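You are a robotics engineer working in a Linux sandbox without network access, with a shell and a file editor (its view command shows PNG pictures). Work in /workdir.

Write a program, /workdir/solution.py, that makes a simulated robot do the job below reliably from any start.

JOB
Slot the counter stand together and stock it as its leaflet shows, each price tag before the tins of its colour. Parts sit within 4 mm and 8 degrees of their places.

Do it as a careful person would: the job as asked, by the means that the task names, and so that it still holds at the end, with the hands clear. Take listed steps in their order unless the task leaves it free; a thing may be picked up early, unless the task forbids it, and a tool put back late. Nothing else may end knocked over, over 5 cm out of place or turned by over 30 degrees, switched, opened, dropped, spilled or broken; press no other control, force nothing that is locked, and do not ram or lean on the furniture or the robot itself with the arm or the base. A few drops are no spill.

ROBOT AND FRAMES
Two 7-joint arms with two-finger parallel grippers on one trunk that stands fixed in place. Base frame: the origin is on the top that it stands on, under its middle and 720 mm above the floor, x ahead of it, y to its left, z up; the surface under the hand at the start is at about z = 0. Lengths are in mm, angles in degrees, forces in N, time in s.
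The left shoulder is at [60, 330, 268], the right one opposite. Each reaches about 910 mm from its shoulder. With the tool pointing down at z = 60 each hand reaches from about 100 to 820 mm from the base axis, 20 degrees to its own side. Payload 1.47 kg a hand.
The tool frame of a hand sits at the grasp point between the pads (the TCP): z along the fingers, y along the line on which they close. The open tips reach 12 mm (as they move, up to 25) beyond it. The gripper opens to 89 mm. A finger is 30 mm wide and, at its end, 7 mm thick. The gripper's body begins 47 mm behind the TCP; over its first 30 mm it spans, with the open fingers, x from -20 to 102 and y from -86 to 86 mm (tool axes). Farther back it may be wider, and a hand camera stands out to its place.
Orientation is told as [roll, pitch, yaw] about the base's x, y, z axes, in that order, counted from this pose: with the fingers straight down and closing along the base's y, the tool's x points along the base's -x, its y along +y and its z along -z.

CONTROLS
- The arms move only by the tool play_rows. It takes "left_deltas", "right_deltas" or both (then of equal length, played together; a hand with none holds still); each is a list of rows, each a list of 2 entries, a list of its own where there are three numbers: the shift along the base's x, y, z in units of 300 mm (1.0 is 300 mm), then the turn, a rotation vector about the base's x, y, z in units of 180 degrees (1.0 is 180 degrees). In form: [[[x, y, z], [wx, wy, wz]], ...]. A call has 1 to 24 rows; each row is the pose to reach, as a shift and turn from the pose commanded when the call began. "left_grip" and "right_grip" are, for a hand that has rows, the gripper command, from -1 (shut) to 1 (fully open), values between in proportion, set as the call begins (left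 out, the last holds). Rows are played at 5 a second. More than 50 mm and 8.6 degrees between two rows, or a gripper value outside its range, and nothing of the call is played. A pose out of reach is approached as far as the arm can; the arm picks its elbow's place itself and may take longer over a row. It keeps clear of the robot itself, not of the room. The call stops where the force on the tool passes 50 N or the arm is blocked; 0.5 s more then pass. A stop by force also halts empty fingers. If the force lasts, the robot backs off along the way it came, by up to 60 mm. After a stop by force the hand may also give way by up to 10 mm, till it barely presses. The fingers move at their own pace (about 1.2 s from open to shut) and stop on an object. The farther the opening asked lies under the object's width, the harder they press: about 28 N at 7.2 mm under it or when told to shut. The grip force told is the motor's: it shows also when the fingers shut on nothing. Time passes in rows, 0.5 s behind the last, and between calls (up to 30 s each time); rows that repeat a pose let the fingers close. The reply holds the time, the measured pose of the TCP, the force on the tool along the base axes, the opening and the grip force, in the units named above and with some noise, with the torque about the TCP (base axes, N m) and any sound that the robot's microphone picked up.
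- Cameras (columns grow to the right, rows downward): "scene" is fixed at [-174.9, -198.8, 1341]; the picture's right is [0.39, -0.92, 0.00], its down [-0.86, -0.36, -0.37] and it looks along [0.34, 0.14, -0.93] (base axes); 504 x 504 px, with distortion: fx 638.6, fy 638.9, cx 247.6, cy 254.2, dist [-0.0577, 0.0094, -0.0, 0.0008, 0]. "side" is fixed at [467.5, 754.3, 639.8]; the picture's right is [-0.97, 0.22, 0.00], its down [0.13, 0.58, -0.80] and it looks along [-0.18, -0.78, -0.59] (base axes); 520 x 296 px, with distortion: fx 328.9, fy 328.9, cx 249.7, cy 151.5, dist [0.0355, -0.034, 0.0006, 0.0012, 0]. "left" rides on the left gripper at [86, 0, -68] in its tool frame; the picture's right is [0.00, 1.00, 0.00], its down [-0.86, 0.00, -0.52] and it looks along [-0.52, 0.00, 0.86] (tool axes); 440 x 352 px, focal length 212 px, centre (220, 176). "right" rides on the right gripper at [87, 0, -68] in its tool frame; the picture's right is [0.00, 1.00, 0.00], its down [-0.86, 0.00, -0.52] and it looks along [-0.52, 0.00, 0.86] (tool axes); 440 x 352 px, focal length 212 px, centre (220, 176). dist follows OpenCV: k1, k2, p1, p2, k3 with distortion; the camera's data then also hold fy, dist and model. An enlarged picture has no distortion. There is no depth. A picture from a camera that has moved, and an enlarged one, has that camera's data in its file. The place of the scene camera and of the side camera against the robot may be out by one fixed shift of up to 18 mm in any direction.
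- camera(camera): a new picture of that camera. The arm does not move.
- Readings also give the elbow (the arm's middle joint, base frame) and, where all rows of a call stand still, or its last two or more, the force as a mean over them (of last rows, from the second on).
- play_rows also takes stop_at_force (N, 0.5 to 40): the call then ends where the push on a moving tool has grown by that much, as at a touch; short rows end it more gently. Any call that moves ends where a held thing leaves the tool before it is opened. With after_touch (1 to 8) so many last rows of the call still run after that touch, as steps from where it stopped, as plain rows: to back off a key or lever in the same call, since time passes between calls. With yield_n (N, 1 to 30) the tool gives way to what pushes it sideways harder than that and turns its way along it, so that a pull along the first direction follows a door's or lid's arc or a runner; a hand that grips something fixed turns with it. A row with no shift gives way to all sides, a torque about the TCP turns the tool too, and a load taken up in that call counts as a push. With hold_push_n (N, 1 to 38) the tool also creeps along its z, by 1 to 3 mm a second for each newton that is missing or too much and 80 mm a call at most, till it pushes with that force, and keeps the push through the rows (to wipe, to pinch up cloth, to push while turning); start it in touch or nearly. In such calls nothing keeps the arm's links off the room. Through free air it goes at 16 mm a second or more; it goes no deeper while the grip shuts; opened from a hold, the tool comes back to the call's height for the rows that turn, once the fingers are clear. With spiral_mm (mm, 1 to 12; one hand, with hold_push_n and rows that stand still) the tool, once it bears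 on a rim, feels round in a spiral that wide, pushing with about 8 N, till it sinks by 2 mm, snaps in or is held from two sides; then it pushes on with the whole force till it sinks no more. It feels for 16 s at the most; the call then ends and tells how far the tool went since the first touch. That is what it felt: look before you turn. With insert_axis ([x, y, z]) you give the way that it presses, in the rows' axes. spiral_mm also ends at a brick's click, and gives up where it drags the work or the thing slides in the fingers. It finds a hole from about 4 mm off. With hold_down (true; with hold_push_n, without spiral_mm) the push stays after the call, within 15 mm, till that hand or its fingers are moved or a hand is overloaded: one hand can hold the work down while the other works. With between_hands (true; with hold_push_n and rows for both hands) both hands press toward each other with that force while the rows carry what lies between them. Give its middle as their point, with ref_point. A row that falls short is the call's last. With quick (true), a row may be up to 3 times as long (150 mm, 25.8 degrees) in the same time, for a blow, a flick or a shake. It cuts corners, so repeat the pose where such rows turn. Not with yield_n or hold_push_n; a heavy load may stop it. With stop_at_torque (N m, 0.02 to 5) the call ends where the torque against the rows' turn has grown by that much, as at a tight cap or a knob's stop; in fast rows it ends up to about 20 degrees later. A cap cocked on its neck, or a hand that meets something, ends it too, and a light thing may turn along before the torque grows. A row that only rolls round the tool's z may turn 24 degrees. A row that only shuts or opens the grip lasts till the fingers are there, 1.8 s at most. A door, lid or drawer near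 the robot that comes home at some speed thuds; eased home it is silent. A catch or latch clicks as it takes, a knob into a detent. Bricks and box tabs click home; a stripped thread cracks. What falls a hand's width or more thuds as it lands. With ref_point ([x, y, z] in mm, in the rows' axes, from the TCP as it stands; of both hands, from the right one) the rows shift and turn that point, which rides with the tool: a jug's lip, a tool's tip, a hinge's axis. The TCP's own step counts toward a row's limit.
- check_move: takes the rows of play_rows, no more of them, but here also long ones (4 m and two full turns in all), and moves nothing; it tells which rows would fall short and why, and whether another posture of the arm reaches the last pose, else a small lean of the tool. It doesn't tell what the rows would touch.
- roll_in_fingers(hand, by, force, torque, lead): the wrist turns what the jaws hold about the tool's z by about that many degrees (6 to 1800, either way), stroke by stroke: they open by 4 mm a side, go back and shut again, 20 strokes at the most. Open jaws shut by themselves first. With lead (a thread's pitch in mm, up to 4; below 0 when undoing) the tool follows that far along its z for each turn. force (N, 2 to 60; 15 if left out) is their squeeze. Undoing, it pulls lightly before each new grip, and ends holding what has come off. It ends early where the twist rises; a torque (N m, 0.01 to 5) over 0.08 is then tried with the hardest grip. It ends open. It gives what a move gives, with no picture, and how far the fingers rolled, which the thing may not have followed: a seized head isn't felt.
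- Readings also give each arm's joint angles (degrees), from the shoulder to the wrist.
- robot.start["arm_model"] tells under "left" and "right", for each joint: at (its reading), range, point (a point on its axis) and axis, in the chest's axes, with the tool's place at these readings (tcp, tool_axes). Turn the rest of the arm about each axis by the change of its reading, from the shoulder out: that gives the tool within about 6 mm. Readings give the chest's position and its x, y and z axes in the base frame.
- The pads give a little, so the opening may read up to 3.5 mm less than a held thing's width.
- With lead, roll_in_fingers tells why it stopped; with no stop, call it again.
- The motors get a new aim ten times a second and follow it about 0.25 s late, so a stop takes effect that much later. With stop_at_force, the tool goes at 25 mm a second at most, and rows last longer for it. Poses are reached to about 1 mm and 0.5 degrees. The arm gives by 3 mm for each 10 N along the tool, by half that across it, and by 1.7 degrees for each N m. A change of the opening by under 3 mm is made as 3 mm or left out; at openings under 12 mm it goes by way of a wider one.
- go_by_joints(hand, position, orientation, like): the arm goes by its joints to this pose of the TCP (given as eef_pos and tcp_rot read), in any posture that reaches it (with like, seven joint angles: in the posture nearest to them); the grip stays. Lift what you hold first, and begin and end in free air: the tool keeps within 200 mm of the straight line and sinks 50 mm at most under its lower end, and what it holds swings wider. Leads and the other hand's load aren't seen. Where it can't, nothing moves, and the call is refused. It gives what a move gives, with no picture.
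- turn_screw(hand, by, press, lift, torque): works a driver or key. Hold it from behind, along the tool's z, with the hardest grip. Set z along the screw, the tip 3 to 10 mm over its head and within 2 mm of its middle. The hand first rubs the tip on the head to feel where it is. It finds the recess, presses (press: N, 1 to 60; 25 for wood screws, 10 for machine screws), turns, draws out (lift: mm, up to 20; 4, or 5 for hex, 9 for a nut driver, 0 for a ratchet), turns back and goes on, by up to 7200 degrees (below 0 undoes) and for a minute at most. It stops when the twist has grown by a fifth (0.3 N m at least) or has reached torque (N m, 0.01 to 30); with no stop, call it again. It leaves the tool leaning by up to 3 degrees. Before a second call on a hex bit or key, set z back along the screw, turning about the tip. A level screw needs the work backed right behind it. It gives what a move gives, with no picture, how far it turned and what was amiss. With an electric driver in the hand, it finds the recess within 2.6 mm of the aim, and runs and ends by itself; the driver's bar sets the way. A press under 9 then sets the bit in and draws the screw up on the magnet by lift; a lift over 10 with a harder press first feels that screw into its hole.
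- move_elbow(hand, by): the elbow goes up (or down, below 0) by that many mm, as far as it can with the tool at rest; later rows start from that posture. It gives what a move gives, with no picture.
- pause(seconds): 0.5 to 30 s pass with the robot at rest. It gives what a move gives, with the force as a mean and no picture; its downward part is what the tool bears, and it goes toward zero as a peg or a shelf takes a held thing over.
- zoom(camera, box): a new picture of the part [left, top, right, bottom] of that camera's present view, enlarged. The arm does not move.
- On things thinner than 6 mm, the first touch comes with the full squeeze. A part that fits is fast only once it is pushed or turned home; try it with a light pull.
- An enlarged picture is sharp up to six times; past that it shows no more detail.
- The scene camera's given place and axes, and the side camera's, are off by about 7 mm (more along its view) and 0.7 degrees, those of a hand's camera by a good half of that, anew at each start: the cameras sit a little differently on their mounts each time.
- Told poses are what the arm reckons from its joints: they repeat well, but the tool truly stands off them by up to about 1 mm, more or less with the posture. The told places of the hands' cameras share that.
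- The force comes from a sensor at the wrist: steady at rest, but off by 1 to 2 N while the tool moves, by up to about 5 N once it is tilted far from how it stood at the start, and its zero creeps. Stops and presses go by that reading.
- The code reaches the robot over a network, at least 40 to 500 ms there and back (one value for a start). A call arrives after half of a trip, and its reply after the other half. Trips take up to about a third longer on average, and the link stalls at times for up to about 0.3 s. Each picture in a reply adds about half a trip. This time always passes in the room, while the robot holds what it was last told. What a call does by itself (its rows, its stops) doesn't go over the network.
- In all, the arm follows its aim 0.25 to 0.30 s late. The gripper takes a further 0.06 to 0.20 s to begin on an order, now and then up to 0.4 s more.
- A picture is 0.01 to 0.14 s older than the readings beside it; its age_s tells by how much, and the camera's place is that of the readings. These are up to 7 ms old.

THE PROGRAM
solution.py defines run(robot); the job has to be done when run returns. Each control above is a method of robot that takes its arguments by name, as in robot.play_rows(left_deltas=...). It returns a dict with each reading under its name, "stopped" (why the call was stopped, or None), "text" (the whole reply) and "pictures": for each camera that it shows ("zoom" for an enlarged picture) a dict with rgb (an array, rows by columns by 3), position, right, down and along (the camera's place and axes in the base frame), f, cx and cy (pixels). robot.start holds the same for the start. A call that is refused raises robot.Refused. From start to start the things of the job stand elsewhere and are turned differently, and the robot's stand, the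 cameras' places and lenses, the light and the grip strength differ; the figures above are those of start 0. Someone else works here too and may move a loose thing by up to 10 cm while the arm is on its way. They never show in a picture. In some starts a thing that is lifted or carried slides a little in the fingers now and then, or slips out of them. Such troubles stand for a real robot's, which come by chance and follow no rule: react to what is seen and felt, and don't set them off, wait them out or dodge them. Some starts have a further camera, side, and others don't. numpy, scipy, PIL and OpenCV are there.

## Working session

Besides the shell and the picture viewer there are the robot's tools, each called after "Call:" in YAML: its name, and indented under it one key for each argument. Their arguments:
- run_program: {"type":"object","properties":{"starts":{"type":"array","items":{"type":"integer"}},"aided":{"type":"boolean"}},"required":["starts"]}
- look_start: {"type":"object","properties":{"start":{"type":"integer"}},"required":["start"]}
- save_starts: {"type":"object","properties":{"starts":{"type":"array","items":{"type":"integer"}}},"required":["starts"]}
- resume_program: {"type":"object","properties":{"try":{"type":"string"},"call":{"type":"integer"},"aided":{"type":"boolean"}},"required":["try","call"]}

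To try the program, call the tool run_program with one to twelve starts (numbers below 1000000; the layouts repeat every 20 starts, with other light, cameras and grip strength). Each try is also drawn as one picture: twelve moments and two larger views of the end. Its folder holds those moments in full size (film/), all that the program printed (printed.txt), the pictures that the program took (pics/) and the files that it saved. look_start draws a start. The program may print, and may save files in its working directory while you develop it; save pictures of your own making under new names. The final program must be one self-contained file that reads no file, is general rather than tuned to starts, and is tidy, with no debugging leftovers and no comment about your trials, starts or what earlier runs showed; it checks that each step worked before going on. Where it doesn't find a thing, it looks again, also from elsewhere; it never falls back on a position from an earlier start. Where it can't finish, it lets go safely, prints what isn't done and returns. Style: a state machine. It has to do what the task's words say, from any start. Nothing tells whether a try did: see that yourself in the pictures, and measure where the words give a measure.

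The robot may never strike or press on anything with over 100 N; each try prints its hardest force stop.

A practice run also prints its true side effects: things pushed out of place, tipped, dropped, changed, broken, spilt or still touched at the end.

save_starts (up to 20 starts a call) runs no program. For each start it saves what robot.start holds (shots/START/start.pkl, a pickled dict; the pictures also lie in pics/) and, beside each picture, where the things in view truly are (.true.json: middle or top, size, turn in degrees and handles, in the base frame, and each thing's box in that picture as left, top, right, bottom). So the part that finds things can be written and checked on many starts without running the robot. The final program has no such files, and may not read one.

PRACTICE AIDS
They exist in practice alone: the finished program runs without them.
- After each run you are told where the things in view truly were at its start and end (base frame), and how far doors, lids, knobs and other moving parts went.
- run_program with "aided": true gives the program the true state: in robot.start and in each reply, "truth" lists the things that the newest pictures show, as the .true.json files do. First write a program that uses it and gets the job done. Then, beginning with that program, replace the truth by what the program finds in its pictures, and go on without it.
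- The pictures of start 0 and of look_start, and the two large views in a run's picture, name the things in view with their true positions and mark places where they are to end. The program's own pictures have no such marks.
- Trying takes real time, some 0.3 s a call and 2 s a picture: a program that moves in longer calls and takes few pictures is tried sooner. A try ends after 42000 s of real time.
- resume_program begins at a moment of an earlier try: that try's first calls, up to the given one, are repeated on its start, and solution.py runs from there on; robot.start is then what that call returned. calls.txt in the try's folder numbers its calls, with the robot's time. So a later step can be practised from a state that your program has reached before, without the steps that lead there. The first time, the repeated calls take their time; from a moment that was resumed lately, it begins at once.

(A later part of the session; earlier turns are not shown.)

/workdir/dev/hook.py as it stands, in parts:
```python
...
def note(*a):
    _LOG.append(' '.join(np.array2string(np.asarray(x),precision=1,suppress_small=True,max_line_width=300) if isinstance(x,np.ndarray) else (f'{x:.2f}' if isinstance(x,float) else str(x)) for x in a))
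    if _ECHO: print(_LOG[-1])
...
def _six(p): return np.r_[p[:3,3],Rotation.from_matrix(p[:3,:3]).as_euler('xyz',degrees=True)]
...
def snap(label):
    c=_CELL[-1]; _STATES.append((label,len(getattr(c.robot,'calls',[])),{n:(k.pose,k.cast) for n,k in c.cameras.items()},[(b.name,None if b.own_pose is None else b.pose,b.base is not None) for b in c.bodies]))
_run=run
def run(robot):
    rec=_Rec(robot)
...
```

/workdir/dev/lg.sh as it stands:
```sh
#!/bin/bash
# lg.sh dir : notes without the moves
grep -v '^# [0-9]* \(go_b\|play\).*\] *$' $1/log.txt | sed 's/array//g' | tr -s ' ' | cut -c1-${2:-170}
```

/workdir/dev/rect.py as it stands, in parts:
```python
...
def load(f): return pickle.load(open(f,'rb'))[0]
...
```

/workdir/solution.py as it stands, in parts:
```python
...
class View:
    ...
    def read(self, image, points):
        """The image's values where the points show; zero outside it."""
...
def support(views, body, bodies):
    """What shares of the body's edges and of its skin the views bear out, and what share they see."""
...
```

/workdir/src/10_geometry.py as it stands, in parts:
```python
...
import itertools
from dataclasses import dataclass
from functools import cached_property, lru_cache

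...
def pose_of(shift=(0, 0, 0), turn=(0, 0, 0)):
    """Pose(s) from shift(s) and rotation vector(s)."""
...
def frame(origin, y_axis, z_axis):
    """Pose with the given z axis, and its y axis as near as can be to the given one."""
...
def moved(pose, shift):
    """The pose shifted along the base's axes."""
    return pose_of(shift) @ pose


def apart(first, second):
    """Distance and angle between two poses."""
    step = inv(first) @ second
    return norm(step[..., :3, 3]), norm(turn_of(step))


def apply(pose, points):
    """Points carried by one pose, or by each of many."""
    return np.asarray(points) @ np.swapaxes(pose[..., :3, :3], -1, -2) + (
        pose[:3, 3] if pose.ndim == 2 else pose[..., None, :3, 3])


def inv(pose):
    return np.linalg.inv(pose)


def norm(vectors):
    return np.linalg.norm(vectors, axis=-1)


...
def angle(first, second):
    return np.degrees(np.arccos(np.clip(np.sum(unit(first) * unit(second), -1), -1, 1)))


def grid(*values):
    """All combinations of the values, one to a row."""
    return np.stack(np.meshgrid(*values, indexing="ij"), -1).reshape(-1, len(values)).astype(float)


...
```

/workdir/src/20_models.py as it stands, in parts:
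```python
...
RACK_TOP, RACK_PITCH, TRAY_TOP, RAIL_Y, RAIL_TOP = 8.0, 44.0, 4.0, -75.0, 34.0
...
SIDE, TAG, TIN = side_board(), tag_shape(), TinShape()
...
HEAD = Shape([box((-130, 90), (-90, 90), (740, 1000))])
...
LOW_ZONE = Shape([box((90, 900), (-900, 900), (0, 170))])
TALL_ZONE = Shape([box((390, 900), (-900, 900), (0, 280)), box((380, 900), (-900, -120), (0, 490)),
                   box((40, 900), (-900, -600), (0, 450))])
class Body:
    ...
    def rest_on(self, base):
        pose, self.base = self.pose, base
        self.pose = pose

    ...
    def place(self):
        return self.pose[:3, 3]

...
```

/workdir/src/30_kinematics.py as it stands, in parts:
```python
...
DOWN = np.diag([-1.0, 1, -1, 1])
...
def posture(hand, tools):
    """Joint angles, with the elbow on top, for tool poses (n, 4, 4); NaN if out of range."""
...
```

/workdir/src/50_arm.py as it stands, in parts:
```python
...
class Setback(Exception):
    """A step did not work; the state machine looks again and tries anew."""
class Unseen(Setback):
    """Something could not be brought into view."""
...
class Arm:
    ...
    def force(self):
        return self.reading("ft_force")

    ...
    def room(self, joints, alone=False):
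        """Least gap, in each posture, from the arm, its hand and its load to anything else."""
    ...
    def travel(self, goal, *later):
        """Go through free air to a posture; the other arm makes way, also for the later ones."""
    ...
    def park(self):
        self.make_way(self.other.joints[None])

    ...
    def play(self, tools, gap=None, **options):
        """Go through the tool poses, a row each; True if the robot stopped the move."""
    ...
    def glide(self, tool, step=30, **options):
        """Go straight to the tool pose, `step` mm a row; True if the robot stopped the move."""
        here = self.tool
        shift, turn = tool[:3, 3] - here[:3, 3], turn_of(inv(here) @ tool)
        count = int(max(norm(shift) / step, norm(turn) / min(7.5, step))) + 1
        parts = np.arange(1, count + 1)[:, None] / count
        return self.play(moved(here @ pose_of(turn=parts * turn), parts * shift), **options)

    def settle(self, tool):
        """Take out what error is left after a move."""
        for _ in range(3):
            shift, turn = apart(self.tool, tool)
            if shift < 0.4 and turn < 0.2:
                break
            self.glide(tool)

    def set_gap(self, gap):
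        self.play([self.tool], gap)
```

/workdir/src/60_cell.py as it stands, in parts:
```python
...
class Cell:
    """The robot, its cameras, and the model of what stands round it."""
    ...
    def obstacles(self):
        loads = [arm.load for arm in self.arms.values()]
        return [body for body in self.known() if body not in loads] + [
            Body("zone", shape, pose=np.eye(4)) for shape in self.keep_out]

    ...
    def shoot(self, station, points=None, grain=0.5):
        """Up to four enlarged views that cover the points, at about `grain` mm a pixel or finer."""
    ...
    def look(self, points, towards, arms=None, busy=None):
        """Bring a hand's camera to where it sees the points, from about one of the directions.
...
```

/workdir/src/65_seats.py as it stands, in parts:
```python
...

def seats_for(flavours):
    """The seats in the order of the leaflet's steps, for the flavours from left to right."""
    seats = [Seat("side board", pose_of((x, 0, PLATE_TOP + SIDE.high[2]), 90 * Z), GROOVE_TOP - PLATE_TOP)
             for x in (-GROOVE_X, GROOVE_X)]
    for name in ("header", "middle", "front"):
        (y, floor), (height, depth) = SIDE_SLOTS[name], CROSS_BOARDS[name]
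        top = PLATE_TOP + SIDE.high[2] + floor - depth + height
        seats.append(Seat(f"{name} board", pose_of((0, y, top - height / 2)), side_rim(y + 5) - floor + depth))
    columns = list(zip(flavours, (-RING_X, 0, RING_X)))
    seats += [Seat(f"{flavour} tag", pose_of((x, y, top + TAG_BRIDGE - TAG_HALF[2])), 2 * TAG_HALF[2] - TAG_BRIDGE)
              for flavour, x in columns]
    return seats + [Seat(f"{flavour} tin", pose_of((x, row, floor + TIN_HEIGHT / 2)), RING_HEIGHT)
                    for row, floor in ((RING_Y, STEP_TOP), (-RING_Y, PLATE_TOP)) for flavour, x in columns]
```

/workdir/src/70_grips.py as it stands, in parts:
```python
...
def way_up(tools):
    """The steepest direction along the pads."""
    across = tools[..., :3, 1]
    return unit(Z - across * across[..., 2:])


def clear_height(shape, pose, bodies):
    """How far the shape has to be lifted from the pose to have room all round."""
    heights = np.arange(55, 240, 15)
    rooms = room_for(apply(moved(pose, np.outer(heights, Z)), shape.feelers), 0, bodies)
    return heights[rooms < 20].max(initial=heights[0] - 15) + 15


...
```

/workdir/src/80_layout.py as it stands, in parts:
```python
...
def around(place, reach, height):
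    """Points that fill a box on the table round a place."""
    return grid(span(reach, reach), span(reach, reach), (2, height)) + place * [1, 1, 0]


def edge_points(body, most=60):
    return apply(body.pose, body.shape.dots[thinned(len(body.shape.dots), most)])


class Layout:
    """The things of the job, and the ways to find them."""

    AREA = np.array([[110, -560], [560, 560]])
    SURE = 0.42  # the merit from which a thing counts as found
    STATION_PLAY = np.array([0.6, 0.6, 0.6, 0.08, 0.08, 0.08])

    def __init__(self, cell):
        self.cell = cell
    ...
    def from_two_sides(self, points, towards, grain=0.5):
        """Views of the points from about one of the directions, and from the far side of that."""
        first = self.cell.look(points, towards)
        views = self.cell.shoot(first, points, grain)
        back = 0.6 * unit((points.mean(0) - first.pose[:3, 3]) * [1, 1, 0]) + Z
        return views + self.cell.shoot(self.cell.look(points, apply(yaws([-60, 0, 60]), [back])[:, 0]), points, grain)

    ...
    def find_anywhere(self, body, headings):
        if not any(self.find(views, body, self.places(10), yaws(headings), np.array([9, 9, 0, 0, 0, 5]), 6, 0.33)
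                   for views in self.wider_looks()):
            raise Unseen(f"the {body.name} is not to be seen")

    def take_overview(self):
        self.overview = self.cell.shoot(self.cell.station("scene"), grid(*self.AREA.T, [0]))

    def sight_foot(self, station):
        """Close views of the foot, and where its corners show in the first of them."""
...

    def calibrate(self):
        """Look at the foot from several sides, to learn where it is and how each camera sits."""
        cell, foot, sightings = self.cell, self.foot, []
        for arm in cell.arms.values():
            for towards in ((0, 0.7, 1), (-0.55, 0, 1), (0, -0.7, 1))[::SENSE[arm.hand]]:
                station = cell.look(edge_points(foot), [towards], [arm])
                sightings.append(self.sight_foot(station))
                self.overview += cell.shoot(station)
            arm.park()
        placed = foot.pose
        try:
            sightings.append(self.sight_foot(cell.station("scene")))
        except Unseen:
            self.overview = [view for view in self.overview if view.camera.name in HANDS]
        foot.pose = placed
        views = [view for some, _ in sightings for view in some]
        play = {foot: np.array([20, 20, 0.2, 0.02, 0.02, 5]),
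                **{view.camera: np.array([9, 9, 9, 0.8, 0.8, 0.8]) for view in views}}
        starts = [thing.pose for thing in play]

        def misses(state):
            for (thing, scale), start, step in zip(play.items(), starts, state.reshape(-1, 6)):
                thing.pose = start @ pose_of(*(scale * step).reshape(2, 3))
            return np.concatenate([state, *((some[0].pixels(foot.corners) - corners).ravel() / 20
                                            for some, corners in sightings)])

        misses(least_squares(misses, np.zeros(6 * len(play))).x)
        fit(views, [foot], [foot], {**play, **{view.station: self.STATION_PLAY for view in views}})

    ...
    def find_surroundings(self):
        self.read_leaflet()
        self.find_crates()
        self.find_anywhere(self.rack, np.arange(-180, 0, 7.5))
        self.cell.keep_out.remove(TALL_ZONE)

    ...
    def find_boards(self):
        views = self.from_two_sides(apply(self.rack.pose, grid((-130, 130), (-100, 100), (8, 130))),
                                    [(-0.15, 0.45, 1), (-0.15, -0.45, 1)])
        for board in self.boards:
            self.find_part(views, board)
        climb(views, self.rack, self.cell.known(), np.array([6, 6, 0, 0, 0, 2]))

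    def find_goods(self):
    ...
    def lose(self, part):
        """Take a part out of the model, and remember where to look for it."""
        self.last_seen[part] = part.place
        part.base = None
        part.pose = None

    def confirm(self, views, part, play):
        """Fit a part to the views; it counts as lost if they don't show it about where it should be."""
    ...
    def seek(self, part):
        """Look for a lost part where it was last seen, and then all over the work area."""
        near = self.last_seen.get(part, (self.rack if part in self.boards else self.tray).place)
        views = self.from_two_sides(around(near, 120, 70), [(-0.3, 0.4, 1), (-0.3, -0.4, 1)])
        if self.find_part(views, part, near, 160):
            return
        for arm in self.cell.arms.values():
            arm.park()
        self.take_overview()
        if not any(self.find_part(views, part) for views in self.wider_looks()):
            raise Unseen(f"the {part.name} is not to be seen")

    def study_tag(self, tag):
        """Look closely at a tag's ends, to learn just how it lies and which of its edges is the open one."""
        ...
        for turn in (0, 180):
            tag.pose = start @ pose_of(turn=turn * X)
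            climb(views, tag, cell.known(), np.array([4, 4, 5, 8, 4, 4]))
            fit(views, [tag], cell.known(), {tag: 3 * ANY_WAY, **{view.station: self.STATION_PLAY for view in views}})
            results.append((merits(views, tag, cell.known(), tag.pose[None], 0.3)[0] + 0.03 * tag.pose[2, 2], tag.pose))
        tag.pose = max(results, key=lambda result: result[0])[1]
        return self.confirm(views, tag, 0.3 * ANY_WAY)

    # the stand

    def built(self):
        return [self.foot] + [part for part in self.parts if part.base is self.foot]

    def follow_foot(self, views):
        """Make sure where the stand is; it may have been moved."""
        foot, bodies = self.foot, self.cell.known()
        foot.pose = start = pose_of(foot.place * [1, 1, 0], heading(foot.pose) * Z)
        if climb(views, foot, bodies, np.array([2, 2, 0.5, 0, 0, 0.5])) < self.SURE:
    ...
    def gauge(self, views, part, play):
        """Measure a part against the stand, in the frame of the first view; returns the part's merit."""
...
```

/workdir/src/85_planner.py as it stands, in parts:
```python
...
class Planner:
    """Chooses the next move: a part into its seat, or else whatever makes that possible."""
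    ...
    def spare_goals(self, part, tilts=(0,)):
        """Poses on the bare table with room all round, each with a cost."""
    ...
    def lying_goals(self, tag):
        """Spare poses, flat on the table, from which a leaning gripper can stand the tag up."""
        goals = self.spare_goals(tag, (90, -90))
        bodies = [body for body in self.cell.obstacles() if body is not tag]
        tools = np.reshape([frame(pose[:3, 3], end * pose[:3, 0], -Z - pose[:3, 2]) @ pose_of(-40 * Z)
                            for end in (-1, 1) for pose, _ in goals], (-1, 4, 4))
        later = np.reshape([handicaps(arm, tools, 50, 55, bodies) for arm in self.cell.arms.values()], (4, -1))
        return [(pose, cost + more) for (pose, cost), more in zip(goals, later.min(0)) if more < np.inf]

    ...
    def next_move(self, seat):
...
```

```bash
cd /workdir && python3 - <<'E'
p='src/85_planner.py'; s=open(p).read()
s=s.replace('''        goals = self.spare_goals(tag, (90, -90))
''','''        goals = [goal for goal in self.spare_goals(tag, (90, -90)) if sum(apart(goal[0], tag.pose)) > 45]
''').replace("(pose, cost + more) for","(pose, cost + 3 * more) for")
s=s.replace('''-Z - pose[:3, 2]) @ pose_of(-40 * Z)''','''-Z - pose[:3, 2]) @ pose_of(-28 * Z)''').replace("frame(pose[:3, 3], end","frame(pose[:3, 3] + 8 * Z, end")
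open(p,'w').write(s)
p='src/50_arm.py'; s=open(p).read()
s=s.replace('''    def set_gap(self, gap):
        self.play([self.tool], gap)
''','''    def feel_to(self, tool, step=5, force=6):
        """Go straight to the tool pose, slowly; something in the way is a setback."""
        if self.glide(tool, step, stop_at_force=force):
            raise Setback(f"the {self.hand} hand met something")

    def set_gap(self, gap):
        if abs(gap - self.gap) > 1:
            self.play([self.tool], gap)

    def rise(self):
        """Lift the hand straight out of any tight place."""
        tools = moved(self.tool, np.outer(np.arange(0, 260, 20), way_up(self.tool)))
        joints = posture(self.hand, tools)
        joints[0] = self.joints
        tools, joints = tools[~np.isnan(joints[:, 0])], joints[~np.isnan(joints[:, 0])]
        free = np.minimum(self.room(joints, alone=True), self.TRAVEL_ROOM).argmax()
        if free:
            self.glide(tools[free], 10)
''')
open(p,'w').write(s)
E
cat > src/90_job.py <<'E'
# ----------------------------------------------------------- state machine

class State(Enum):
    """Each state is the name of its method in Job."""
    DRAW_IN = "draw_in"
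    CALIBRATE = "calibrate"
    CHART = "chart"
    CHOOSE = "choose"
    REACH = "reach"
    GRASP = "grasp"
    SLIDE = "slide"
    CARRY = "carry"
    AIM = "aim"
    LOWER = "lower"
    RELEASE = "release"
    CHECK = "check"
    INSPECT = "inspect"
    RECOVER = "recover"
    GIVE_UP = "give_up"
    DONE = None


class Job:
    """The state machine. Each state does one step, checks it, and returns the next state."""

    SEAT_SHIFT, SEAT_TURN, SIDE_LEAN = 3.2, 6.5, 1.5  # how well a part has to sit
    MOST_TRIES, MOST_SETBACKS = 12, 40

    def __init__(self, robot):
        self.cell = Cell(robot)
        self.layout = Layout(self.cell)
        self.planner = Planner(self.cell, self.layout)
        self.seats, self.move, self.source = [], None, None
        self.resume, self.setbacks, self.misses = State.DRAW_IN, 0, 0

    def run(self):
        state = State.DRAW_IN
        while state is not State.DONE:
            try:
                state = getattr(self, state.value)()
            except Setback as setback:
                print(f"Setback: {setback}.")
                self.setbacks += 1
                state = State.RECOVER if self.setbacks < self.MOST_SETBACKS else State.GIVE_UP

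    # getting to know the place

    def draw_in(self):
        for arm in self.cell.arms.values():
            arm.draw_in()
        self.resume = State.CALIBRATE
        return self.resume

    def calibrate(self):
        self.layout.take_overview()
        self.layout.find_anywhere(self.layout.foot, np.arange(0, 360, 7.5))
        self.layout.calibrate()
        self.resume = State.CHART
        return self.resume

    def chart(self):
        self.layout.find_surroundings()
        self.layout.find_boards()
        self.layout.find_goods()
        self.cell.keep_out = [HEAD]
        self.seats = seats_for(self.layout.flavours)
        self.resume = State.CHOOSE
        return self.resume

    # one part

    def choose(self):
        seat = next((seat for seat in self.seats if seat.part is None), None)
        if seat is None:
            return State.INSPECT
        seat.tries += 1
        if seat.tries > self.MOST_TRIES:
            return State.GIVE_UP
        self.layout.update(seat.name)
        self.move, self.misses = self.planner.next_move(seat), 0
        return State.REACH

    def hover(self, pose, grip):
        """Bring the hand over the place where it holds the part in that pose."""
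        arm, part, tool = self.move.arm, self.move.part, pose @ grip
        height = clear_height(part.shape, pose, [body for body in self.cell.obstacles() if body is not part])
        arm.travel(*posture(arm.hand, moved(tool, np.outer((height, height / 2, 0), way_up(tool)))))

    def reach(self):
        move, arm, part = self.move, self.move.arm, self.move.part
        arm.set_gap(move.width + move.play)
        planned = part.pose
        self.hover(planned, move.grip)
        views = self.cell.shoot(self.cell.station(arm.hand), part.corners, 1)
        if not self.layout.confirm(views, part, resting_play(part)) or apart(planned, part.pose)[0] > 6:
            return State.CHOOSE
        return State.GRASP

    def grasp(self):
        move, arm, part = self.move, self.move.arm, self.move.part
        self.source, tool = part.pose, part.pose @ move.grip
        arm.glide(moved(tool, 45 * way_up(tool)), 15)
        arm.feel_to(tool, 4)
        arm.set_gap(0)
        if not -3.5 < arm.gap - move.width < 2.5:
            self.layout.lose(part)
            raise Setback(f"the fingers missed the {part.name}")
        arm.load, arm.hold = part, inv(move.grip)
        if move.slides:
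            return State.SLIDE
        arm.feel_to(moved(arm.tool, 30 * Z), force=15)
        arm.glide(moved(tool, clear_height(part.shape, self.source, self.cell.obstacles()) * Z), 15)
        return State.CARRY

    def check_hold(self):
        arm = self.move.arm
        if arm.gap < self.move.width - 4:
            self.layout.lose(arm.load)
            arm.load = None
            raise Setback(f"the {self.move.part.name} slipped out of the fingers")

    def slide(self):
        self.move.arm.feel_to(moved(self.move.arm.tool, 2 * Z), force=15)
        self.move.arm.feel_to(moved(self.move.arm.tool, self.move.goal[:3, 3] - self.source[:3, 3]), force=10)
        return State.LOWER

    def carry(self):
        self.check_hold()
        self.hover(self.move.goal, inv(self.move.arm.hold))
        self.check_hold()
        return State.AIM if self.move.seat else State.LOWER

    def watch(self):
        """Views of the seat and the part, from the working hand and from the other one."""
        move, arm, cell = self.move, self.move.arm, self.cell
        corners = apply(move.goal, move.part.shape.corners)
        points = np.vstack([corners, corners + (move.seat.lead + 10) * Z, move.goal[:3, 3] + grid(*[(-40, 40)] * 3)])
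        views = cell.shoot(cell.station(arm.hand), points, 1)
        busy = posture(arm.hand, moved(move.goal @ move.grip, np.outer((0, 70, 140), Z)))
        try:
            station = cell.look(edge_points(move.part), move.seat.watched_from(self.layout.foot), [arm.other],
                                np.vstack([arm.joints, busy[~np.isnan(busy[:, 0])]]))
        except Unseen:
            station = cell.station("scene")
        return views + cell.shoot(station, points, 1)

    def aim(self):
        """Come down to just over the seat, and measure how the part hangs against it."""
        move, arm, part, foot = self.move, self.move.arm, self.move.part, self.layout.foot
        in_foot, before = inv(foot.pose) @ move.goal, foot.pose
        self.layout.follow_foot(self.cell.shoot(self.cell.station(arm.hand), around(foot.place, 160, 40), 3))
        move.goal = foot.pose @ in_foot
        if apart(before, foot.pose)[0] > 8:
            return State.CARRY
        arm.feel_to(moved(move.goal @ inv(arm.hold), (move.seat.lead + 10) * Z))
        merit = self.layout.gauge(self.watch(), part, held_play(arm.hold))
        move.goal = foot.pose @ in_foot
        self.check_hold()
        if merit < self.layout.SURE:
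            raise Setback(f"the {part.name} is not seen in the fingers")
        arm.hold = inv(arm.tool) @ part.pose
        return State.LOWER

    def lower(self):
        """Let the part down until it bears, and tell by the depth whether it is home."""
        move, arm = self.move, self.move.arm
        tool = move.goal @ inv(arm.hold)
        if move.slides:
            tool = moved(arm.tool, -2 * Z)
        else:
            over = moved(tool, (move.seat.lead + 4 if move.seat else 8) * Z)
            arm.feel_to(over)
            arm.settle(over)
        weight = arm.force[2]
        touched = arm.glide(moved(tool, -4 * Z), 2, stop_at_force=4 + 3 * self.misses)
        self.check_hold()
        if not touched or arm.tool[2, 3] - tool[2, 3] > (2.5 if move.seat else 8):
            self.misses += 1
            raise Setback(f"the {move.part.name} did not go home")
        arm.glide(moved(arm.tool, 0.3 * max(arm.force[2] - weight - 1.5, 0) * Z))
        return State.RELEASE

    def release(self):
        move, arm = self.move, self.move.arm
        arm.load = None
        arm.set_gap(move.width + move.play)
        arm.glide(moved(arm.tool, 45 * way_up(arm.tool)), 8)
        return State.CHECK

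    def check(self):
        move, arm, part = self.move, self.move.arm, self.move.part
        if move.seat is None:
            self.layout.confirm(self.cell.shoot(self.cell.station(arm.hand), part.corners, 1), part, resting_play(part))
        elif self.layout.gauge(self.watch(), part, resting_play(part)) < self.layout.SURE:
            self.layout.lose(part)
        elif self.sits(part, move.seat):
            move.seat.part = part
            part.rest_on(self.layout.foot)
        arm.rise()
        return State.CHOOSE

    def sits(self, part, seat):
        pose = inv(self.layout.foot.pose @ seat.pose) @ part.pose
        turn = max(angle(pose[:3, 2], Z), 0 if part.shape is TIN else angle(np.abs(pose[:3, 0]), X))
        return norm(pose[:3, 3]) < self.SEAT_SHIFT and turn < (
            self.SIDE_LEAN if part.shape is SIDE and part.base is None else self.SEAT_TURN)

    # the end, and trouble

    def inspect(self):
        """Look the whole stand over once more; what is out of its seat is done again."""
        layout = self.layout
        front = -layout.foot.pose[:3, 1]
        views = layout.from_two_sides(np.vstack([edge_points(part, 10) for part in layout.parts]), [0.7 * front + Z])
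        for seat in self.seats:
            if layout.gauge(views, seat.part, resting_play(seat.part)) < layout.SURE or not self.sits(seat.part, seat):
                layout.lose(seat.part)
                seat.part = None
        if not all(seat.part for seat in self.seats):
            return State.CHOOSE
        for arm in self.cell.arms.values():
            arm.park()
        print("The stand is built and stocked.")
        return State.DONE

    def recover(self):
        """Get the hands clear, then go on with the part in hand or from the last sure state."""
        arm = self.move.arm if self.move else None
        if arm and arm.load:
            self.check_hold()
        elif arm:
            arm.set_gap(max(self.move.width, arm.gap) + self.move.play)
        for each in self.cell.arms.values():
            each.rise()
        if arm and arm.load:
            return State.CARRY if self.misses < 5 else State.GIVE_UP
        return self.resume

    def give_up(self):
        """Put back what is held, clear the hands and tell what is left to do."""
        arm = self.move.arm if self.move else None
        if arm and arm.load:
            with suppress(Setback):
                self.hover(self.source, inv(arm.hold))
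            with suppress(Setback):
                arm.glide(moved(arm.tool, -arm.load.corners[:, 2].min() * Z), 3, stop_at_force=4)
            with suppress(Setback):
                self.release()
        for each in self.cell.arms.values():
            with suppress(Setback):
                each.rise()
                each.park()
        left = [seat.name for seat in self.seats if seat.part is None] if self.seats else ["the whole stand"]
        print("Not done:", ", ".join(left) or "the last look over the stand")
        return State.DONE


def run(robot):
    Job(robot).run()
E
python3 - <<'E'
p='/workdir/src/10_geometry.py'; s=open(p).read()
s=s.replace("from dataclasses import dataclass\n","from contextlib import suppress\nfrom dataclasses import dataclass\nfrom enum import Enum\n")
open(p,'w').write(s)
p='/workdir/src/65_seats.py'; s=open(p).read()
s=s.replace('''

def seats_for''','''
    def watched_from(self, foot):
        """Directions from which a part in this seat shows its face."""
        turns = (-35, 0, 35, 145, 180, 215) if "board" in self.name else (-50, -25, 0, 25, 50)
        return [(foot.pose @ self.pose @ pose_of(turn=turn * Z))[:3, :3] @ (0, -1, 0.9) for turn in turns]


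def seats_for''')
open(p,'w').write(s)
p='/workdir/src/80_layout.py'; s=open(p).read()
s=s.replace('''class Layout:''','''def resting_play(part):
    """How far a part at rest may well be off from where it was seen, in its own six directions."""
    level = np.sqrt(1 - np.minimum(part.pose[2, :3] ** 2, 1))
    turns = {TIN: (0.5, 0.5, 0), TAG: (3, 1, 3)}.get(part.shape, (1.5, 0.4, 0.6))
    return np.r_[0.8 + 2.2 * level, turns]


def held_play(hold):
    """The same for a part in the fingers, which can slide and turn between the pads."""
    across = np.minimum(np.abs(hold[1, :3]), 1)
    return np.r_[2 + 3 * np.sqrt(1 - across**2), 0.5 + 2.5 * across]


class Layout:''')
s=s.replace('''    def take_overview(self):
''','''    def take_overview(self):
        for arm in self.cell.arms.values():
            arm.park()
''')
s=s.replace('''        for arm in self.cell.arms.values():
            arm.park()
        self.take_overview()
''','''        self.take_overview()
''')
s=s.replace("self.cell.keep_out.remove(TALL_ZONE)","self.cell.keep_out = [HEAD, LOW_ZONE]")
s=s.replace('''    # the stand
''','''    def on_rail(self, tag):
        pose = inv(self.tray.pose) @ tag.pose
        return abs(pose[1, 3] - RAIL_Y) < 4 and pose[2, 3] > 21 and pose[2, 2] > 0.97

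    def update(self, name):
        """Find what is lost, and make sure of the next part if it is a tag that lies about."""
        for part in self.parts:
            if part.own_pose is None:
                self.seek(part)
            if part.name == name and part in self.tags and not self.on_rail(part) and not self.study_tag(part):
                raise Unseen(f"the {name} is not where it was")

    # the stand
''')
open(p,'w').write(s)
p='/workdir/dev/hook.py'; s=open(p).read()
s=s.replace("_run=run\n",'''def _wrap_state(name):
    f=getattr(Job,name)
    def g(s):
        snap(name); m=s.move; note('==',len(_STATES)-1,name,'t',s.cell.readings['time_s'],m.part.name if m and name not in('choose','inspect') else '')
        try: r=f(s)
        except Setback as e: note('!! SETBACK',e); raise
        m=s.move
        if name=='choose' and r is State.REACH: note('MOVE',m.part.name,m.arm.hand,'cost',int(m.cost),_six(m.part.pose),'->',m.seat.name if m.seat else _six(m.goal),'grip',_six(m.grip@DOWN))
        if name=='aim': note('hold err',_six(m.grip@m.arm.hold))
        if name=='lower': note('depth',float((m.part.pose-m.goal)[2,3]))
        return r
    setattr(Job,name,g)
for _s in State:
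    if _s.value: _wrap_state(_s.value)
_sits=Job.sits
def _sits2(s,part,seat): r=_sits(s,part,seat); note('sits',part.name,r,_six(inv(s.layout.foot.pose@seat.pose)@part.pose)); return r
Job.sits=_sits2
_climb=climb
def climb(views,body,bodies,*a):
    import sys
    p=body.pose; m=_climb(views,body,bodies,*a); who=sys._getframe(1).f_code.co_name
    if who!='search': note(' ',who,body.name,float(m),_six(inv(p)@body.pose),(np.array(support(views,body,bodies))*100).astype(int))
    return m
_run=run
''')
open(p,'w').write(s)
E
dev/build.sh dev/hook.py
```

```text
2076 solution.py
```

Call:
run_program:
  starts: [0]

```text
start 0: the program ran to its end; ended at 1166 s after 698 calls; force stops 0; side effects: none; picture: runs/012_start0/film.png
truly, at the start (base frame, mm): stand foot middle [317.0, -1.0, 27.0], turned -88.0 degrees; sloping side board middle [318.0, 286.0, 65.0], turned -89.0 degrees; sloping side board middle [362.0, 287.0, 65.0], turned -89.0 degrees; low front board middle [230.0, 285.0, 28.0], turned -89.0 degrees; middle board middle [274.0, 286.0, 32.0], turned -89.0 degrees; header board middle [406.0, 288.0, 86.0], turned -89.0 degrees; strawberry price tag middle [216.0, -348.0, 26.0], turned -91.0 degrees; strawberry wafer tin middle [284.0, -273.0, 52.0], turned -91.0 degrees; strawberry wafer tin middle [358.0, -350.0, 52.0], turned -91.0 degrees; pandan price tag middle [218.0, -196.0, 26.0], turned -91.0 degrees; pandan wafer tin middle [283.0, -349.0, 52.0], turned -91.0 degrees; pandan wafer tin middle [360.0, -198.0, 52.0], turned -91.0 degrees; vanilla price tag middle [217.0, -272.0, 26.0], turned -91.0 degrees; vanilla wafer tin middle [285.0, -197.0, 52.0], turned -91.0 degrees; vanilla wafer tin middle [359.0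, -274.0, 52.0], turned -91.0 degrees; strawberry wafer multipack middle [501.0, -406.0, 257.0], turned 87.0 degrees
truly, at the end (base frame, mm): stand foot middle [317.0, -1.0, 27.0], turned -88.0 degrees; sloping side board middle [313.0, 103.0, 69.0], turned 2.0 degrees; sloping side board middle [321.0, -107.0, 69.0], turned 2.0 degrees; low front board middle [251.0, -4.0, 48.0], turned -88.0 degrees; middle board middle [317.0, -2.0, 74.0], turned -88.0 degrees; header board middle [383.0, 0.0, 138.0], turned -88.0 degrees; strawberry price tag middle [248.0, 58.0, 60.0], turned 92.0 degrees; strawberry wafer tin middle [284.0, -273.0, 52.0], turned -91.0 degrees; strawberry wafer tin middle [358.0, -350.0, 52.0], turned -91.0 degrees; pandan price tag middle [251.0, -4.0, 60.0], turned -88.0 degrees; pandan wafer tin middle [283.0, -349.0, 52.0], turned -91.0 degrees; pandan wafer tin middle [360.0, -198.0, 52.0], turned -91.0 degrees; vanilla price tag middle [217.0, -272.0, 26.0], turned -91.0 degrees; vanilla wafer tin middle [285.0, -197.0, 52.0], turned -91.0 degrees; vanilla wafer tin middle [359.0, -274.0, 52.0], turned -91.0 degrees; strawberry wafer multipack middle [501.0, -406.0, 257.0], turned 87.0 degrees
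truly, parts that move: left full carton flap turns from 0 (shut) to 190 (open) degrees: 243 at the start, 243 to 243 on the way, 243 at the end
Setback: the side board did not go home.
Setback: the middle board did not go home.
Setback: the fingers missed the front board.
Setback: the right hand met something.
Setback: the front board did not go home.
Setback: the stand is not where it was.
Setback: the stand is not where it was.
Setback: the stand is not where it was.
Setback: the stand is not where it was.
Setback: the stand is not where it was.
Setback: the stand is not where it was.
Setback: the stand is not where it was.
Setback: the stand is not where it was.
Setback: the stand is not where it was.
Setback: the stand is not where it was.
Setback: the stand is not where it was.
Setback: the stand is not where it was.
Setback: the stand is not where it was.
Setback: the stand is not where it was.
Setback: the stand is not where it was.
Setback: the stand is not where it was.
Setback: the stand is not where it was.
Setback: the stand is not where it was.
Setback: the stand is not where it was.
Setback: the stand is not where it was.
Setback: the stand is not where it was.
Setback: the strawberry tag did not go home.
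Setback: the pandan tag did not go home.
Setback: the left arm has no free way.
Setback: the left arm has no free way.
Setback: the left arm has no free way.
Setback: the left arm has no free way.
Setback: the left arm has no free way.
Not done: vanilla tag, strawberry tin, pandan tin, vanilla tin, strawberry tin, pandan tin, vanilla tin
```

```bash
cd /workdir; dev/lg.sh runs/012_start0 200 | sed -n '/choose/,$p' | head -120
```

```text
== 3 choose t 139.30 
MOVE side board left cost 32 [317.8 287. 64.3 0. -0.2 -89.3] -> side board grip [-11. 0. 27.1 0. 0. 180. ]
== 4 reach t 139.30 side board
 confirm side board 0.64 [ 1. -0.2 -0.1 0.3 -0.2 -0.1] [98 79 38]
== 5 grasp t 173.00 side board
== 6 carry t 181.40 side board
== 7 aim t 186.60 side board
 follow_foot stand foot 0.57 [-0.6 -0.1 0.3 0. 0. 0.1] [78 92 44]
 gauge side board 0.65 [-0.3 -0.2 -1.1 0.1 0.1 -0.5] [85 91 68]
hold err [-0.2 -0.3 -1.1 0.1 0.1 -0.5]
== 8 lower t 196.20 side board
# 116 play l t 202.50 [302.4 103.8 101.8] [ 0. 0.1 -177.4] F [ 0.2 0.2 -2.6] gap 4.90 [ 41 -14 3 155 1 39 45] stopped in row 8 (left hand): the force on the tool changed by as much as was asked; the c
!! SETBACK the side board did not go home
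== 9 recover t 202.50 side board
== 10 carry t 204.50 side board
== 11 aim t 205.40 side board
 follow_foot stand foot 0.56 [-0.1 0.2 -0.1 0. 0. -0. ] [75 92 45]
 gauge side board 0.66 [-0.1 0.1 -0.4 0.1 0.2 0. ] [87 93 67]
hold err [-0. -0.3 -1.1 0.1 0.2 -0.4]
== 12 lower t 208.50 side board
# 127 play l t 217.00 [302.4 103.6 95.8] [ 0.1 0.2 -177.5] F [-1.1 0. -0.1] gap 4.90 [ 40 -13 4 156 1 38 45] stopped in row 12 (left hand): the force on the tool changed by as much as was asked; the c
depth 0.99
== 13 release t 217.80 side board
== 14 check t 220.60 side board
 gauge side board 0.66 [-0.1 -0. 0.1 -0.1 -0. -0.2] [88 90 88]
sits side board True [ 0.4 -0.5 1. -0.3 -0.2 -0.2]
== 15 choose t 223.80 
MOVE header board left cost 100 [405.5 287.5 84. -0.1 0.1 -89.4] -> [404.3 393.9 84. -0.1 0.1 -89.4] grip [ 0. 0. 64.6 0. 0. 180. ]
== 16 reach t 223.80 header board
 confirm header board 0.48 [ 0.5 0.9 0.1 0.7 -0.1 0. ] [98 49 25]
== 17 grasp t 231.30 header board
== 18 slide t 236.60 header board
== 19 lower t 243.20 header board
# 142 play l t 244.70 [404.1 394. 149.7] [-1. 0. 90.5] F [-0.4 -0.1 0.3] gap 4.90 [ 2 -18 -12 149 -5 48 -96] stopped in row 4 (left hand): the force on the tool changed by as much as was asked; the co
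depth 1.20
== 20 release t 246.30 header board
== 21 check t 249.10 header board
 confirm header board 0.43 [-0.3 1.4 1. -0.1 -0.3 -0.2] [93 49 39]
== 22 choose t 251.00 
MOVE side board left cost 67 [361.7 287.4 64.2 0.1 0. -89.2] -> side board grip [71. 0. 44.1 0. 0. 0. ]
== 23 reach t 251.00 side board
 confirm side board 0.64 [ 0.2 1.9 -0.5 -0. 0. -0.3] [99 78 30]
== 24 grasp t 258.10 side board
== 25 carry t 266.60 side board
# 163 go_b l t 280.20 [ 392. -103.2 179.8] [0.1 0.3 2.2] F [-0.3 0. -0.4] gap 4.90 [ 48 17 5 103 -2 60 -124] OFF 5 
== 26 aim t 280.20 side board
 follow_foot stand foot 0.54 [-0.7 1.2 -0.4 0. 0. -0.2] [75 89 40]
 gauge side board 0.69 [-0. 1. -1.2 0.5 0.3 -0.2] [81 92 82]
hold err [-0.1 1. -0.8 0.6 0.2 -0.2]
== 27 lower t 287.00 side board
# 173 play l t 294.10 [ 392.2 -102.6 111.7] [-0.7 -0.1 2.2] F [0.5 0.7 1. ] gap 4.90 [ 50 22 3 109 -1 49 -125] stopped in row 11 (left hand): the force on the tool changed by as much as was asked; the
depth -0.27
== 28 release t 294.90 side board
== 29 check t 298.30 side board
 gauge side board 0.69 [ 0.1 -0.1 -0.1 -0.1 0. -0.2] [91 90 81]
sits side board True [-0.2 0.4 0.4 -0.1 0.1 -0. ]
== 30 choose t 301.80 
MOVE header board left cost 32 [406.7 394.3 86.2 0.8 -0.3 -89.7] -> header board grip [ 0. 0. 64.6 0. 0. 180. ]
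== 31 reach t 301.80 header board
# 180 go_b l t 304.60 [479.9 168.3 217.2] [-0.5 -0.4 46. ] F [-0.2 0.1 0.2] gap 12.90 [ 30 -4 -9 123 -1 60 -112] OFF 11 
 confirm header board 0.43 [ 0.6 0.3 -0.2 0.1 -0.3 -0.3] [100 34 25]
== 32 grasp t 307.00 header board
== 33 carry t 316.10 header board
== 34 aim t 321.60 header board
 follow_foot stand foot 0.55 [ 0.3 0.1 -0.1 0. 0. 0.1] [76 90 40]
 gauge header board 0.59 [-0.9 0.9 -0.8 0.6 1.1 -0.6] [89 83 68]
hold err [-0.9 0.9 -0.8 0.6 1.1 -0.6]
== 35 lower t 328.20 header board
# 202 play l t 341.00 [383.5 3. 202.3] [ 0.6 1. 92.5] F [ 0.2 -1.2 1.3] gap 4.90 [ 42 0 3 122 1 58 -43] stopped in row 14 (left hand): the force on the tool changed by as much as was asked; the comman
depth 1.53
== 36 release t 341.80 header board
== 37 check t 344.80 header board
 gauge header board 0.56 [-0. 0.1 0.5 0.3 0.2 0.2] [95 78 77]
sits header board True [0.2 0.9 1.9 0.2 0.7 0.1]
== 38 choose t 348.00 
MOVE middle board right cost 36 [273.1 286.7 31.1 -2. 0. -89.4] -> middle board grip [ 0. 0. 25.6 0. 0. 0. ]
== 39 reach t 348.00 middle board
# 213 go_b l t 358.70 [-104.3 564.2 577.3] [ 0.1 -0.1 -98.4] F [-0.9 0.4 -0.1] gap 12.90 [-120 -15 -4 70 -1 125 -42] OFF 5 
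# 216 go_b r t 364.60 [331.3 79.3 332. ] [ -0.7 -0.9 -146.9] F [0. 0.1 0.3] gap 13.30 [50 3 6 96 1 81 23] OFF 5 
 confirm middle board 0.62 [-0.8 2.1 0.3 0.7 0. -0.6] [97 81 40]
== 40 grasp t 367.10 middle board
== 41 carry t 375.90 middle board
== 42 aim t 380.00 middle board
 follow_foot stand foot 0.53 [ 1.2 -0.3 -0.6 0. 0. 0.1] [74 91 33]
 gauge middle board 0.64 [ 2.7 0.8 -2.3 0.1 0.6 -0.2] [95 79 73]
hold err [ 2.8 0.8 -2.4 0.2 0.5 -0.2]
== 43 lower t 394.70 middle board
# 241 play r t 403.00 [316.4 1.6 118.3] [ -0.1 -0.4 -87.9] F [ 0.9 0.1 -1.3] gap 5.20 [ 52 0 0 136 0 44 -40] stopped in row 17 (right hand): the force on the tool changed by as much as was asked; the 
!! SETBACK the middle board did not go home
== 44 recover t 403.00 middle board
== 45 carry t 405.80 middle board
== 46 aim t 407.00 middle board
 follow_foot stand foot 0.54 [-0.2 0.1 -0.1 0. 0. 0.1] [74 91 33]
 gauge middle board 0.60 [-1.1 0.3 -1.1 0.1 -0.3 0.1] [95 76 71]
hold err [ 1.4 1. -3.5 0.3 0.1 -0.2]
== 47 lower t 408.70 middle board
# 253 play r t 422.00 [315.8 -0.2 99.4] [ -0.2 -0.3 -87.7] F [ 1.1 -2.8 2.9] gap 4.90 [ 51 2 2 138 0 40 -40] stopped in row 5 (right hand): the force on the tool changed by as much as was asked; the c
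depth 1.51
== 48 release t 422.80 middle board
== 49 check t 426.10 middle board
 gauge middle board 0.68 [-0.7 -0.2 0.1 -0.2 -0.1 -0.1] [ 98 83 104]
sits middle board True [-0.3 -0.5 2.1 0.1 -0.4 -0.3]
== 50 choose t 431.20 
MOVE front board right cost 49 [230. 286.2 27.9 -0.7 0.1 -89.4] -> front board grip [ 2.5 -0. 24.4 0. -10. 180. ]
== 51 reach t 431.20 front board
 confirm front board 0.56 [ 2.9 0.6 -0.6 0.7 0.2 -0.7] [97 73 38]
== 52 grasp t 442.60 front board
!! SETBACK the fingers missed the front board
== 53 recover t 447.90 front board
== 54 choose t 448.90 
search front board 8 merit 0.54 [225.6 289.5 27.5 -1.1 -0.1 -89.9] [ 72. 74. 108.7] cpu 4.42
MOVE front board right cost 53 [225.6 289.5 27.5 -1.1 -0.1 -89.9] -> front board grip [ 2.5 0. 24.4 0. 10. 0. ]
== 55 reach t 468.20 front board
# 289 go_b l t 482.40 [-104.3 565.6 577.5] [0. 0. 2.8] F [ 0.1 -0.1 0.2] gap 12.90 [-120 -15 -3 70 -1 125 59] OFF 4 
# 292 go_b r t 487.50 [309.5 88.8 311.1] [ -3.8 3.2 -142.9] F [-0.2 1. 0. ] gap 12.20 [ 53 -2 5 107 3 71 20] OFF 5 
 confirm front board 0.59 [ 1.9 5.4 0.6 1. 0.4 -0.1] [96 78 40]
== 56 grasp t 489.10 front board
# 296 play r t 493.50 [231.5 285.2 53. ] [ 0. 10.3 -90.2] F [-0.1 0.3 0.9] gap 12.20 [ 75 38 -1 96 6 36 -20] stopped in row 12 (right hand): the force on the tool changed by as much as was asked; the 
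!! SETBACK the right hand met something
== 57 recover t 493.50 front board
```

```bash
cd /workdir; ls runs | tail -3; sed -i "s/ | tr -s ' '/ | sed 's\/stopped in row.*changed by.*\/STOP\/' | tr -s ' '/" dev/lg.sh; cat dev/lg.sh | tail -1; L=runs/012_start0/log.txt; sed -n '/^== 52 /,/^== 54 /p' $L | tr -s ' '| cut -c1-170; dev/lg.sh runs/012_start0 150 | sed -n '/^== 58 /,$p' | grep -v '^== .*\(carry\|recover\|aim\|release\|check\|grasp\)' | uniq | awk '!(/not where it was/ && n++>1) && !(/follow_foot|search stand/ && m++>5)' | head -60
```

```text
011_start31
011_start34
012_start0
grep -v '^# [0-9]* \(go_b\|play\).*\] *$' $1/log.txt | sed 's/array//g' | sed 's/stopped in row.*changed by.*/STOP/' | tr -s ' ' | cut -c1-${2:-170}
== 52 grasp t 442.60 front board
# 266 play r t 443.70 [230.9 280. 97. ] [ -0.1 -10.5 90. ] F [0. 0.5 0.2] gap 12.90 [ 74 33 -1 97 5 40 160] 
# 267 play r t 446.70 [231.2 280.9 52.3] [ -0.2 -10.5 90.1] F [0.4 0.2 1.8] gap 13.30 [ 74 37 -1 98 6 35 159] 
# 268 play r t 447.90 [231.2 280.9 52.1] [ -0.1 -10.3 90.1] F [2.2 1.6 2.4] gap 13.30 [ 74 37 -1 97 6 35 160] 
!! SETBACK the fingers missed the front board
== 53 recover t 447.90 front board
# 269 play r t 448.90 [230.9 281.3 51.6] [ -0.1 -10.3 90.1] F [-0.1 0.3 0.1] gap 21.70 [ 75 38 -1 97 6 35 160] 
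== 54 choose t 448.90 
== 58 choose t 496.60 
MOVE front board right cost 47 [231. 287.6 28. -0.1 0.3 -90. ] -> front board grip [ 2.5 0. 24.4 0. 10. 0. ]
== 59 reach t 496.60 front board
 confirm front board 0.57 [ 0.2 -0. -0.1 -0.4 -0.1 -0. ] [97 74 44]
 follow_foot stand foot 0.53 [-0.4 -0.1 -0.5 0. 0. -0.1] [77 85 27]
 gauge front board 0.49 [ 2.2 1. -4. 0.1 0. 0.2] [95 55 79]
hold err [ 2.2 0.9 -4.6 0. 0.1 0.1]
== 63 lower t 521.20 front board
# 321 play r t 529.40 [250.2 -4.9 88.6] [ -0.2 10.2 -87.8] F [ 1.3 1. -1.8] gap 4.90 [ 58 -8 0 154 14 26 -46] STOP
!! SETBACK the front board did not go home
 follow_foot stand foot 0.54 [ 0.1 -0. -0.6 0. 0. -0.2] [78 86 27]
 gauge front board 0.48 [ 0. 0.3 1.4 -0. -0.2 0.1] [95 53 79]
hold err [ 2.3 1.2 -4. 0.1 0. 0.3]
== 67 lower t 534.20 front board
# 333 play r t 546.60 [250.4 -4.5 72.9] [ -0.5 10.1 -88.1] F [0.8 0.7 0.1] gap 4.90 [ 58 -4 1 154 16 23 -47] STOP
depth -1.83
 gauge front board 0.61 [-0.7 -0.8 2.2 0. -0.2 -0.3] [ 97 67 114]
sits front board True [-0.8 -1. 1.1 0.3 -0.3 -0.3]
== 70 choose t 559.20 
 study_tag strawberry tag 0.74 [ -0.1 -2.6 -1.3 -11.3 4. -0.5] [92 93 97]
 study_tag strawberry tag 0.61 [ 0.7 2.7 2. -11.1 4.7 -1.2] [ 56 94 167]
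 confirm strawberry tag 0.75 [-0.1 -0. -0. -0.1 -0.1 -0. ] [91 93 97]
MOVE strawberry tag right cost 63 [ 216.1 -347.5 24.5 -0.3 4.3 89.1] -> strawberry tag grip [-18.4 0. 20.6 0. -40. 0. ]
== 71 reach t 573.90 strawberry tag
 confirm strawberry tag 0.62 [ 2.5 0.9 -0. 1.2 -0.7 0.2] [84 80 51]
 follow_foot stand foot 0.42 [ 1.9 0. -0.5 0. 0. -0.1] [73 67 19]
search stand foot 1 merit 0.39 [316.9 -3.1 0. 0. 0. -88. ] [74.8 65.1 19.2] cpu 1.16
!! SETBACK the stand is not where it was
 follow_foot stand foot 0.41 [ 1.6 0.2 -0.2 0. 0. -0. ] [73 68 19]
search stand foot 1 merit 0.40 [317. -3.1 0. 0. 0. -88. ] [74.9 68.1 19.3] cpu 0.97
!! SETBACK the stand is not where it was
# 413 go_b l t 659.80 [ 37.6 158.1 424.4] [-10.5 -26.1 -10. ] F [-0.1 -0.4 -0.3] gap 12.90 [138 -57 2 130 -28 113 -63] OFF 4 
 gauge strawberry tag 0.66 [-3.4 0.7 -0.3 0. -2.6 0.3] [96 79 55]
hold err [-3.9 0.7 -0.1 0. -2.9 0.1]
== 138 lower t 660.80 strawberry tag
# 420 play r t 667.40 [248.7 70.9 94.5] [ -1.5 -36.8 -87.3] F [-0.9 0.8 -1.1] gap 9.40 [ 69 32 3 96 -13 87 -16] STOP
!! SETBACK the strawberry tag did not go home
 gauge strawberry tag 0.57 [-0.9 0.3 1.9 -0.1 1.1 0.2] [87 70 52]
hold err [-5.3 1. 2.2 -0.1 -2.2 0.4]
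== 142 lower t 671.90 strawberry tag
# 431 play r t 681.50 [248.6 71.8 79.8] [ -1. -37.2 -88. ] F [-0.5 0. 1.6] gap 9.40 [ 68 34 4 96 -13 86 -15] STOP
depth -0.23
 gauge strawberry tag 0.75 [ 1.1 -0.1 -1.7 1.3 -0.6 -0.5] [96 97 60]
sits strawberry tag True [-0. 0. -0. 1.1 -0.1 -0.6]
== 145 choose t 689.20 
# 438 go_b r t 693.40 [289.5 -30.4 314.2] [ 10.5 -15.9 -136.3] F [-0.3 0.1 -0.2] gap 16.10 [ 60 -5 -3 106 -7 96 12] OFF 5 
 study_tag pandan tag 0.72 [ 0.2 -2.2 0.3 -9.6 -1.9 -1.3] [ 93 89 108]
 study_tag pandan tag 0.61 [ 1.2 2.6 1.5 -9.3 2.7 1.3] [ 57 91 164]
 confirm pandan tag 0.74 [-0.1 -0.1 -0.1 -0.2 0. -0. ] [ 91 91 109]
MOVE pandan tag right cost 70 [ 218.1 -195.6 25.2 -0.3 -0.8 89.2] -> pandan tag grip [ 14.6 -0. 21.4 0. -30. 180. ]
== 146 reach t 701.80 pandan tag
 confirm pandan tag 0.68 [-1.2 -0.3 -0.8 -0.1 -0.3 -0.4] [98 88 48]
 gauge pandan tag 0.58 [-0. -0.5 -0.8 -0.2 -0.1 -0.1] [90 58 63]
hold err [-0.1 -0.5 -1. -0.1 -0.2 -0.2]
== 150 lower t 718.00 pandan tag
# 462 play r t 726.00 [251.2 11.2 96.1] [ -0.8 -30.1 -87.6] F [-0.6 0.9 -0.7] gap 10.10 [ 65 17 2 117 -13 74 -18] STOP
!! SETBACK the pandan tag did not go home
 gauge pandan tag 0.57 [ 0. -0. 0.3 0.1 0. -0. ] [92 61 63]
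hold err [-0. -0.6 -0.8 -0. 0.2 -0.1]
== 154 lower t 730.40 pandan tag
```

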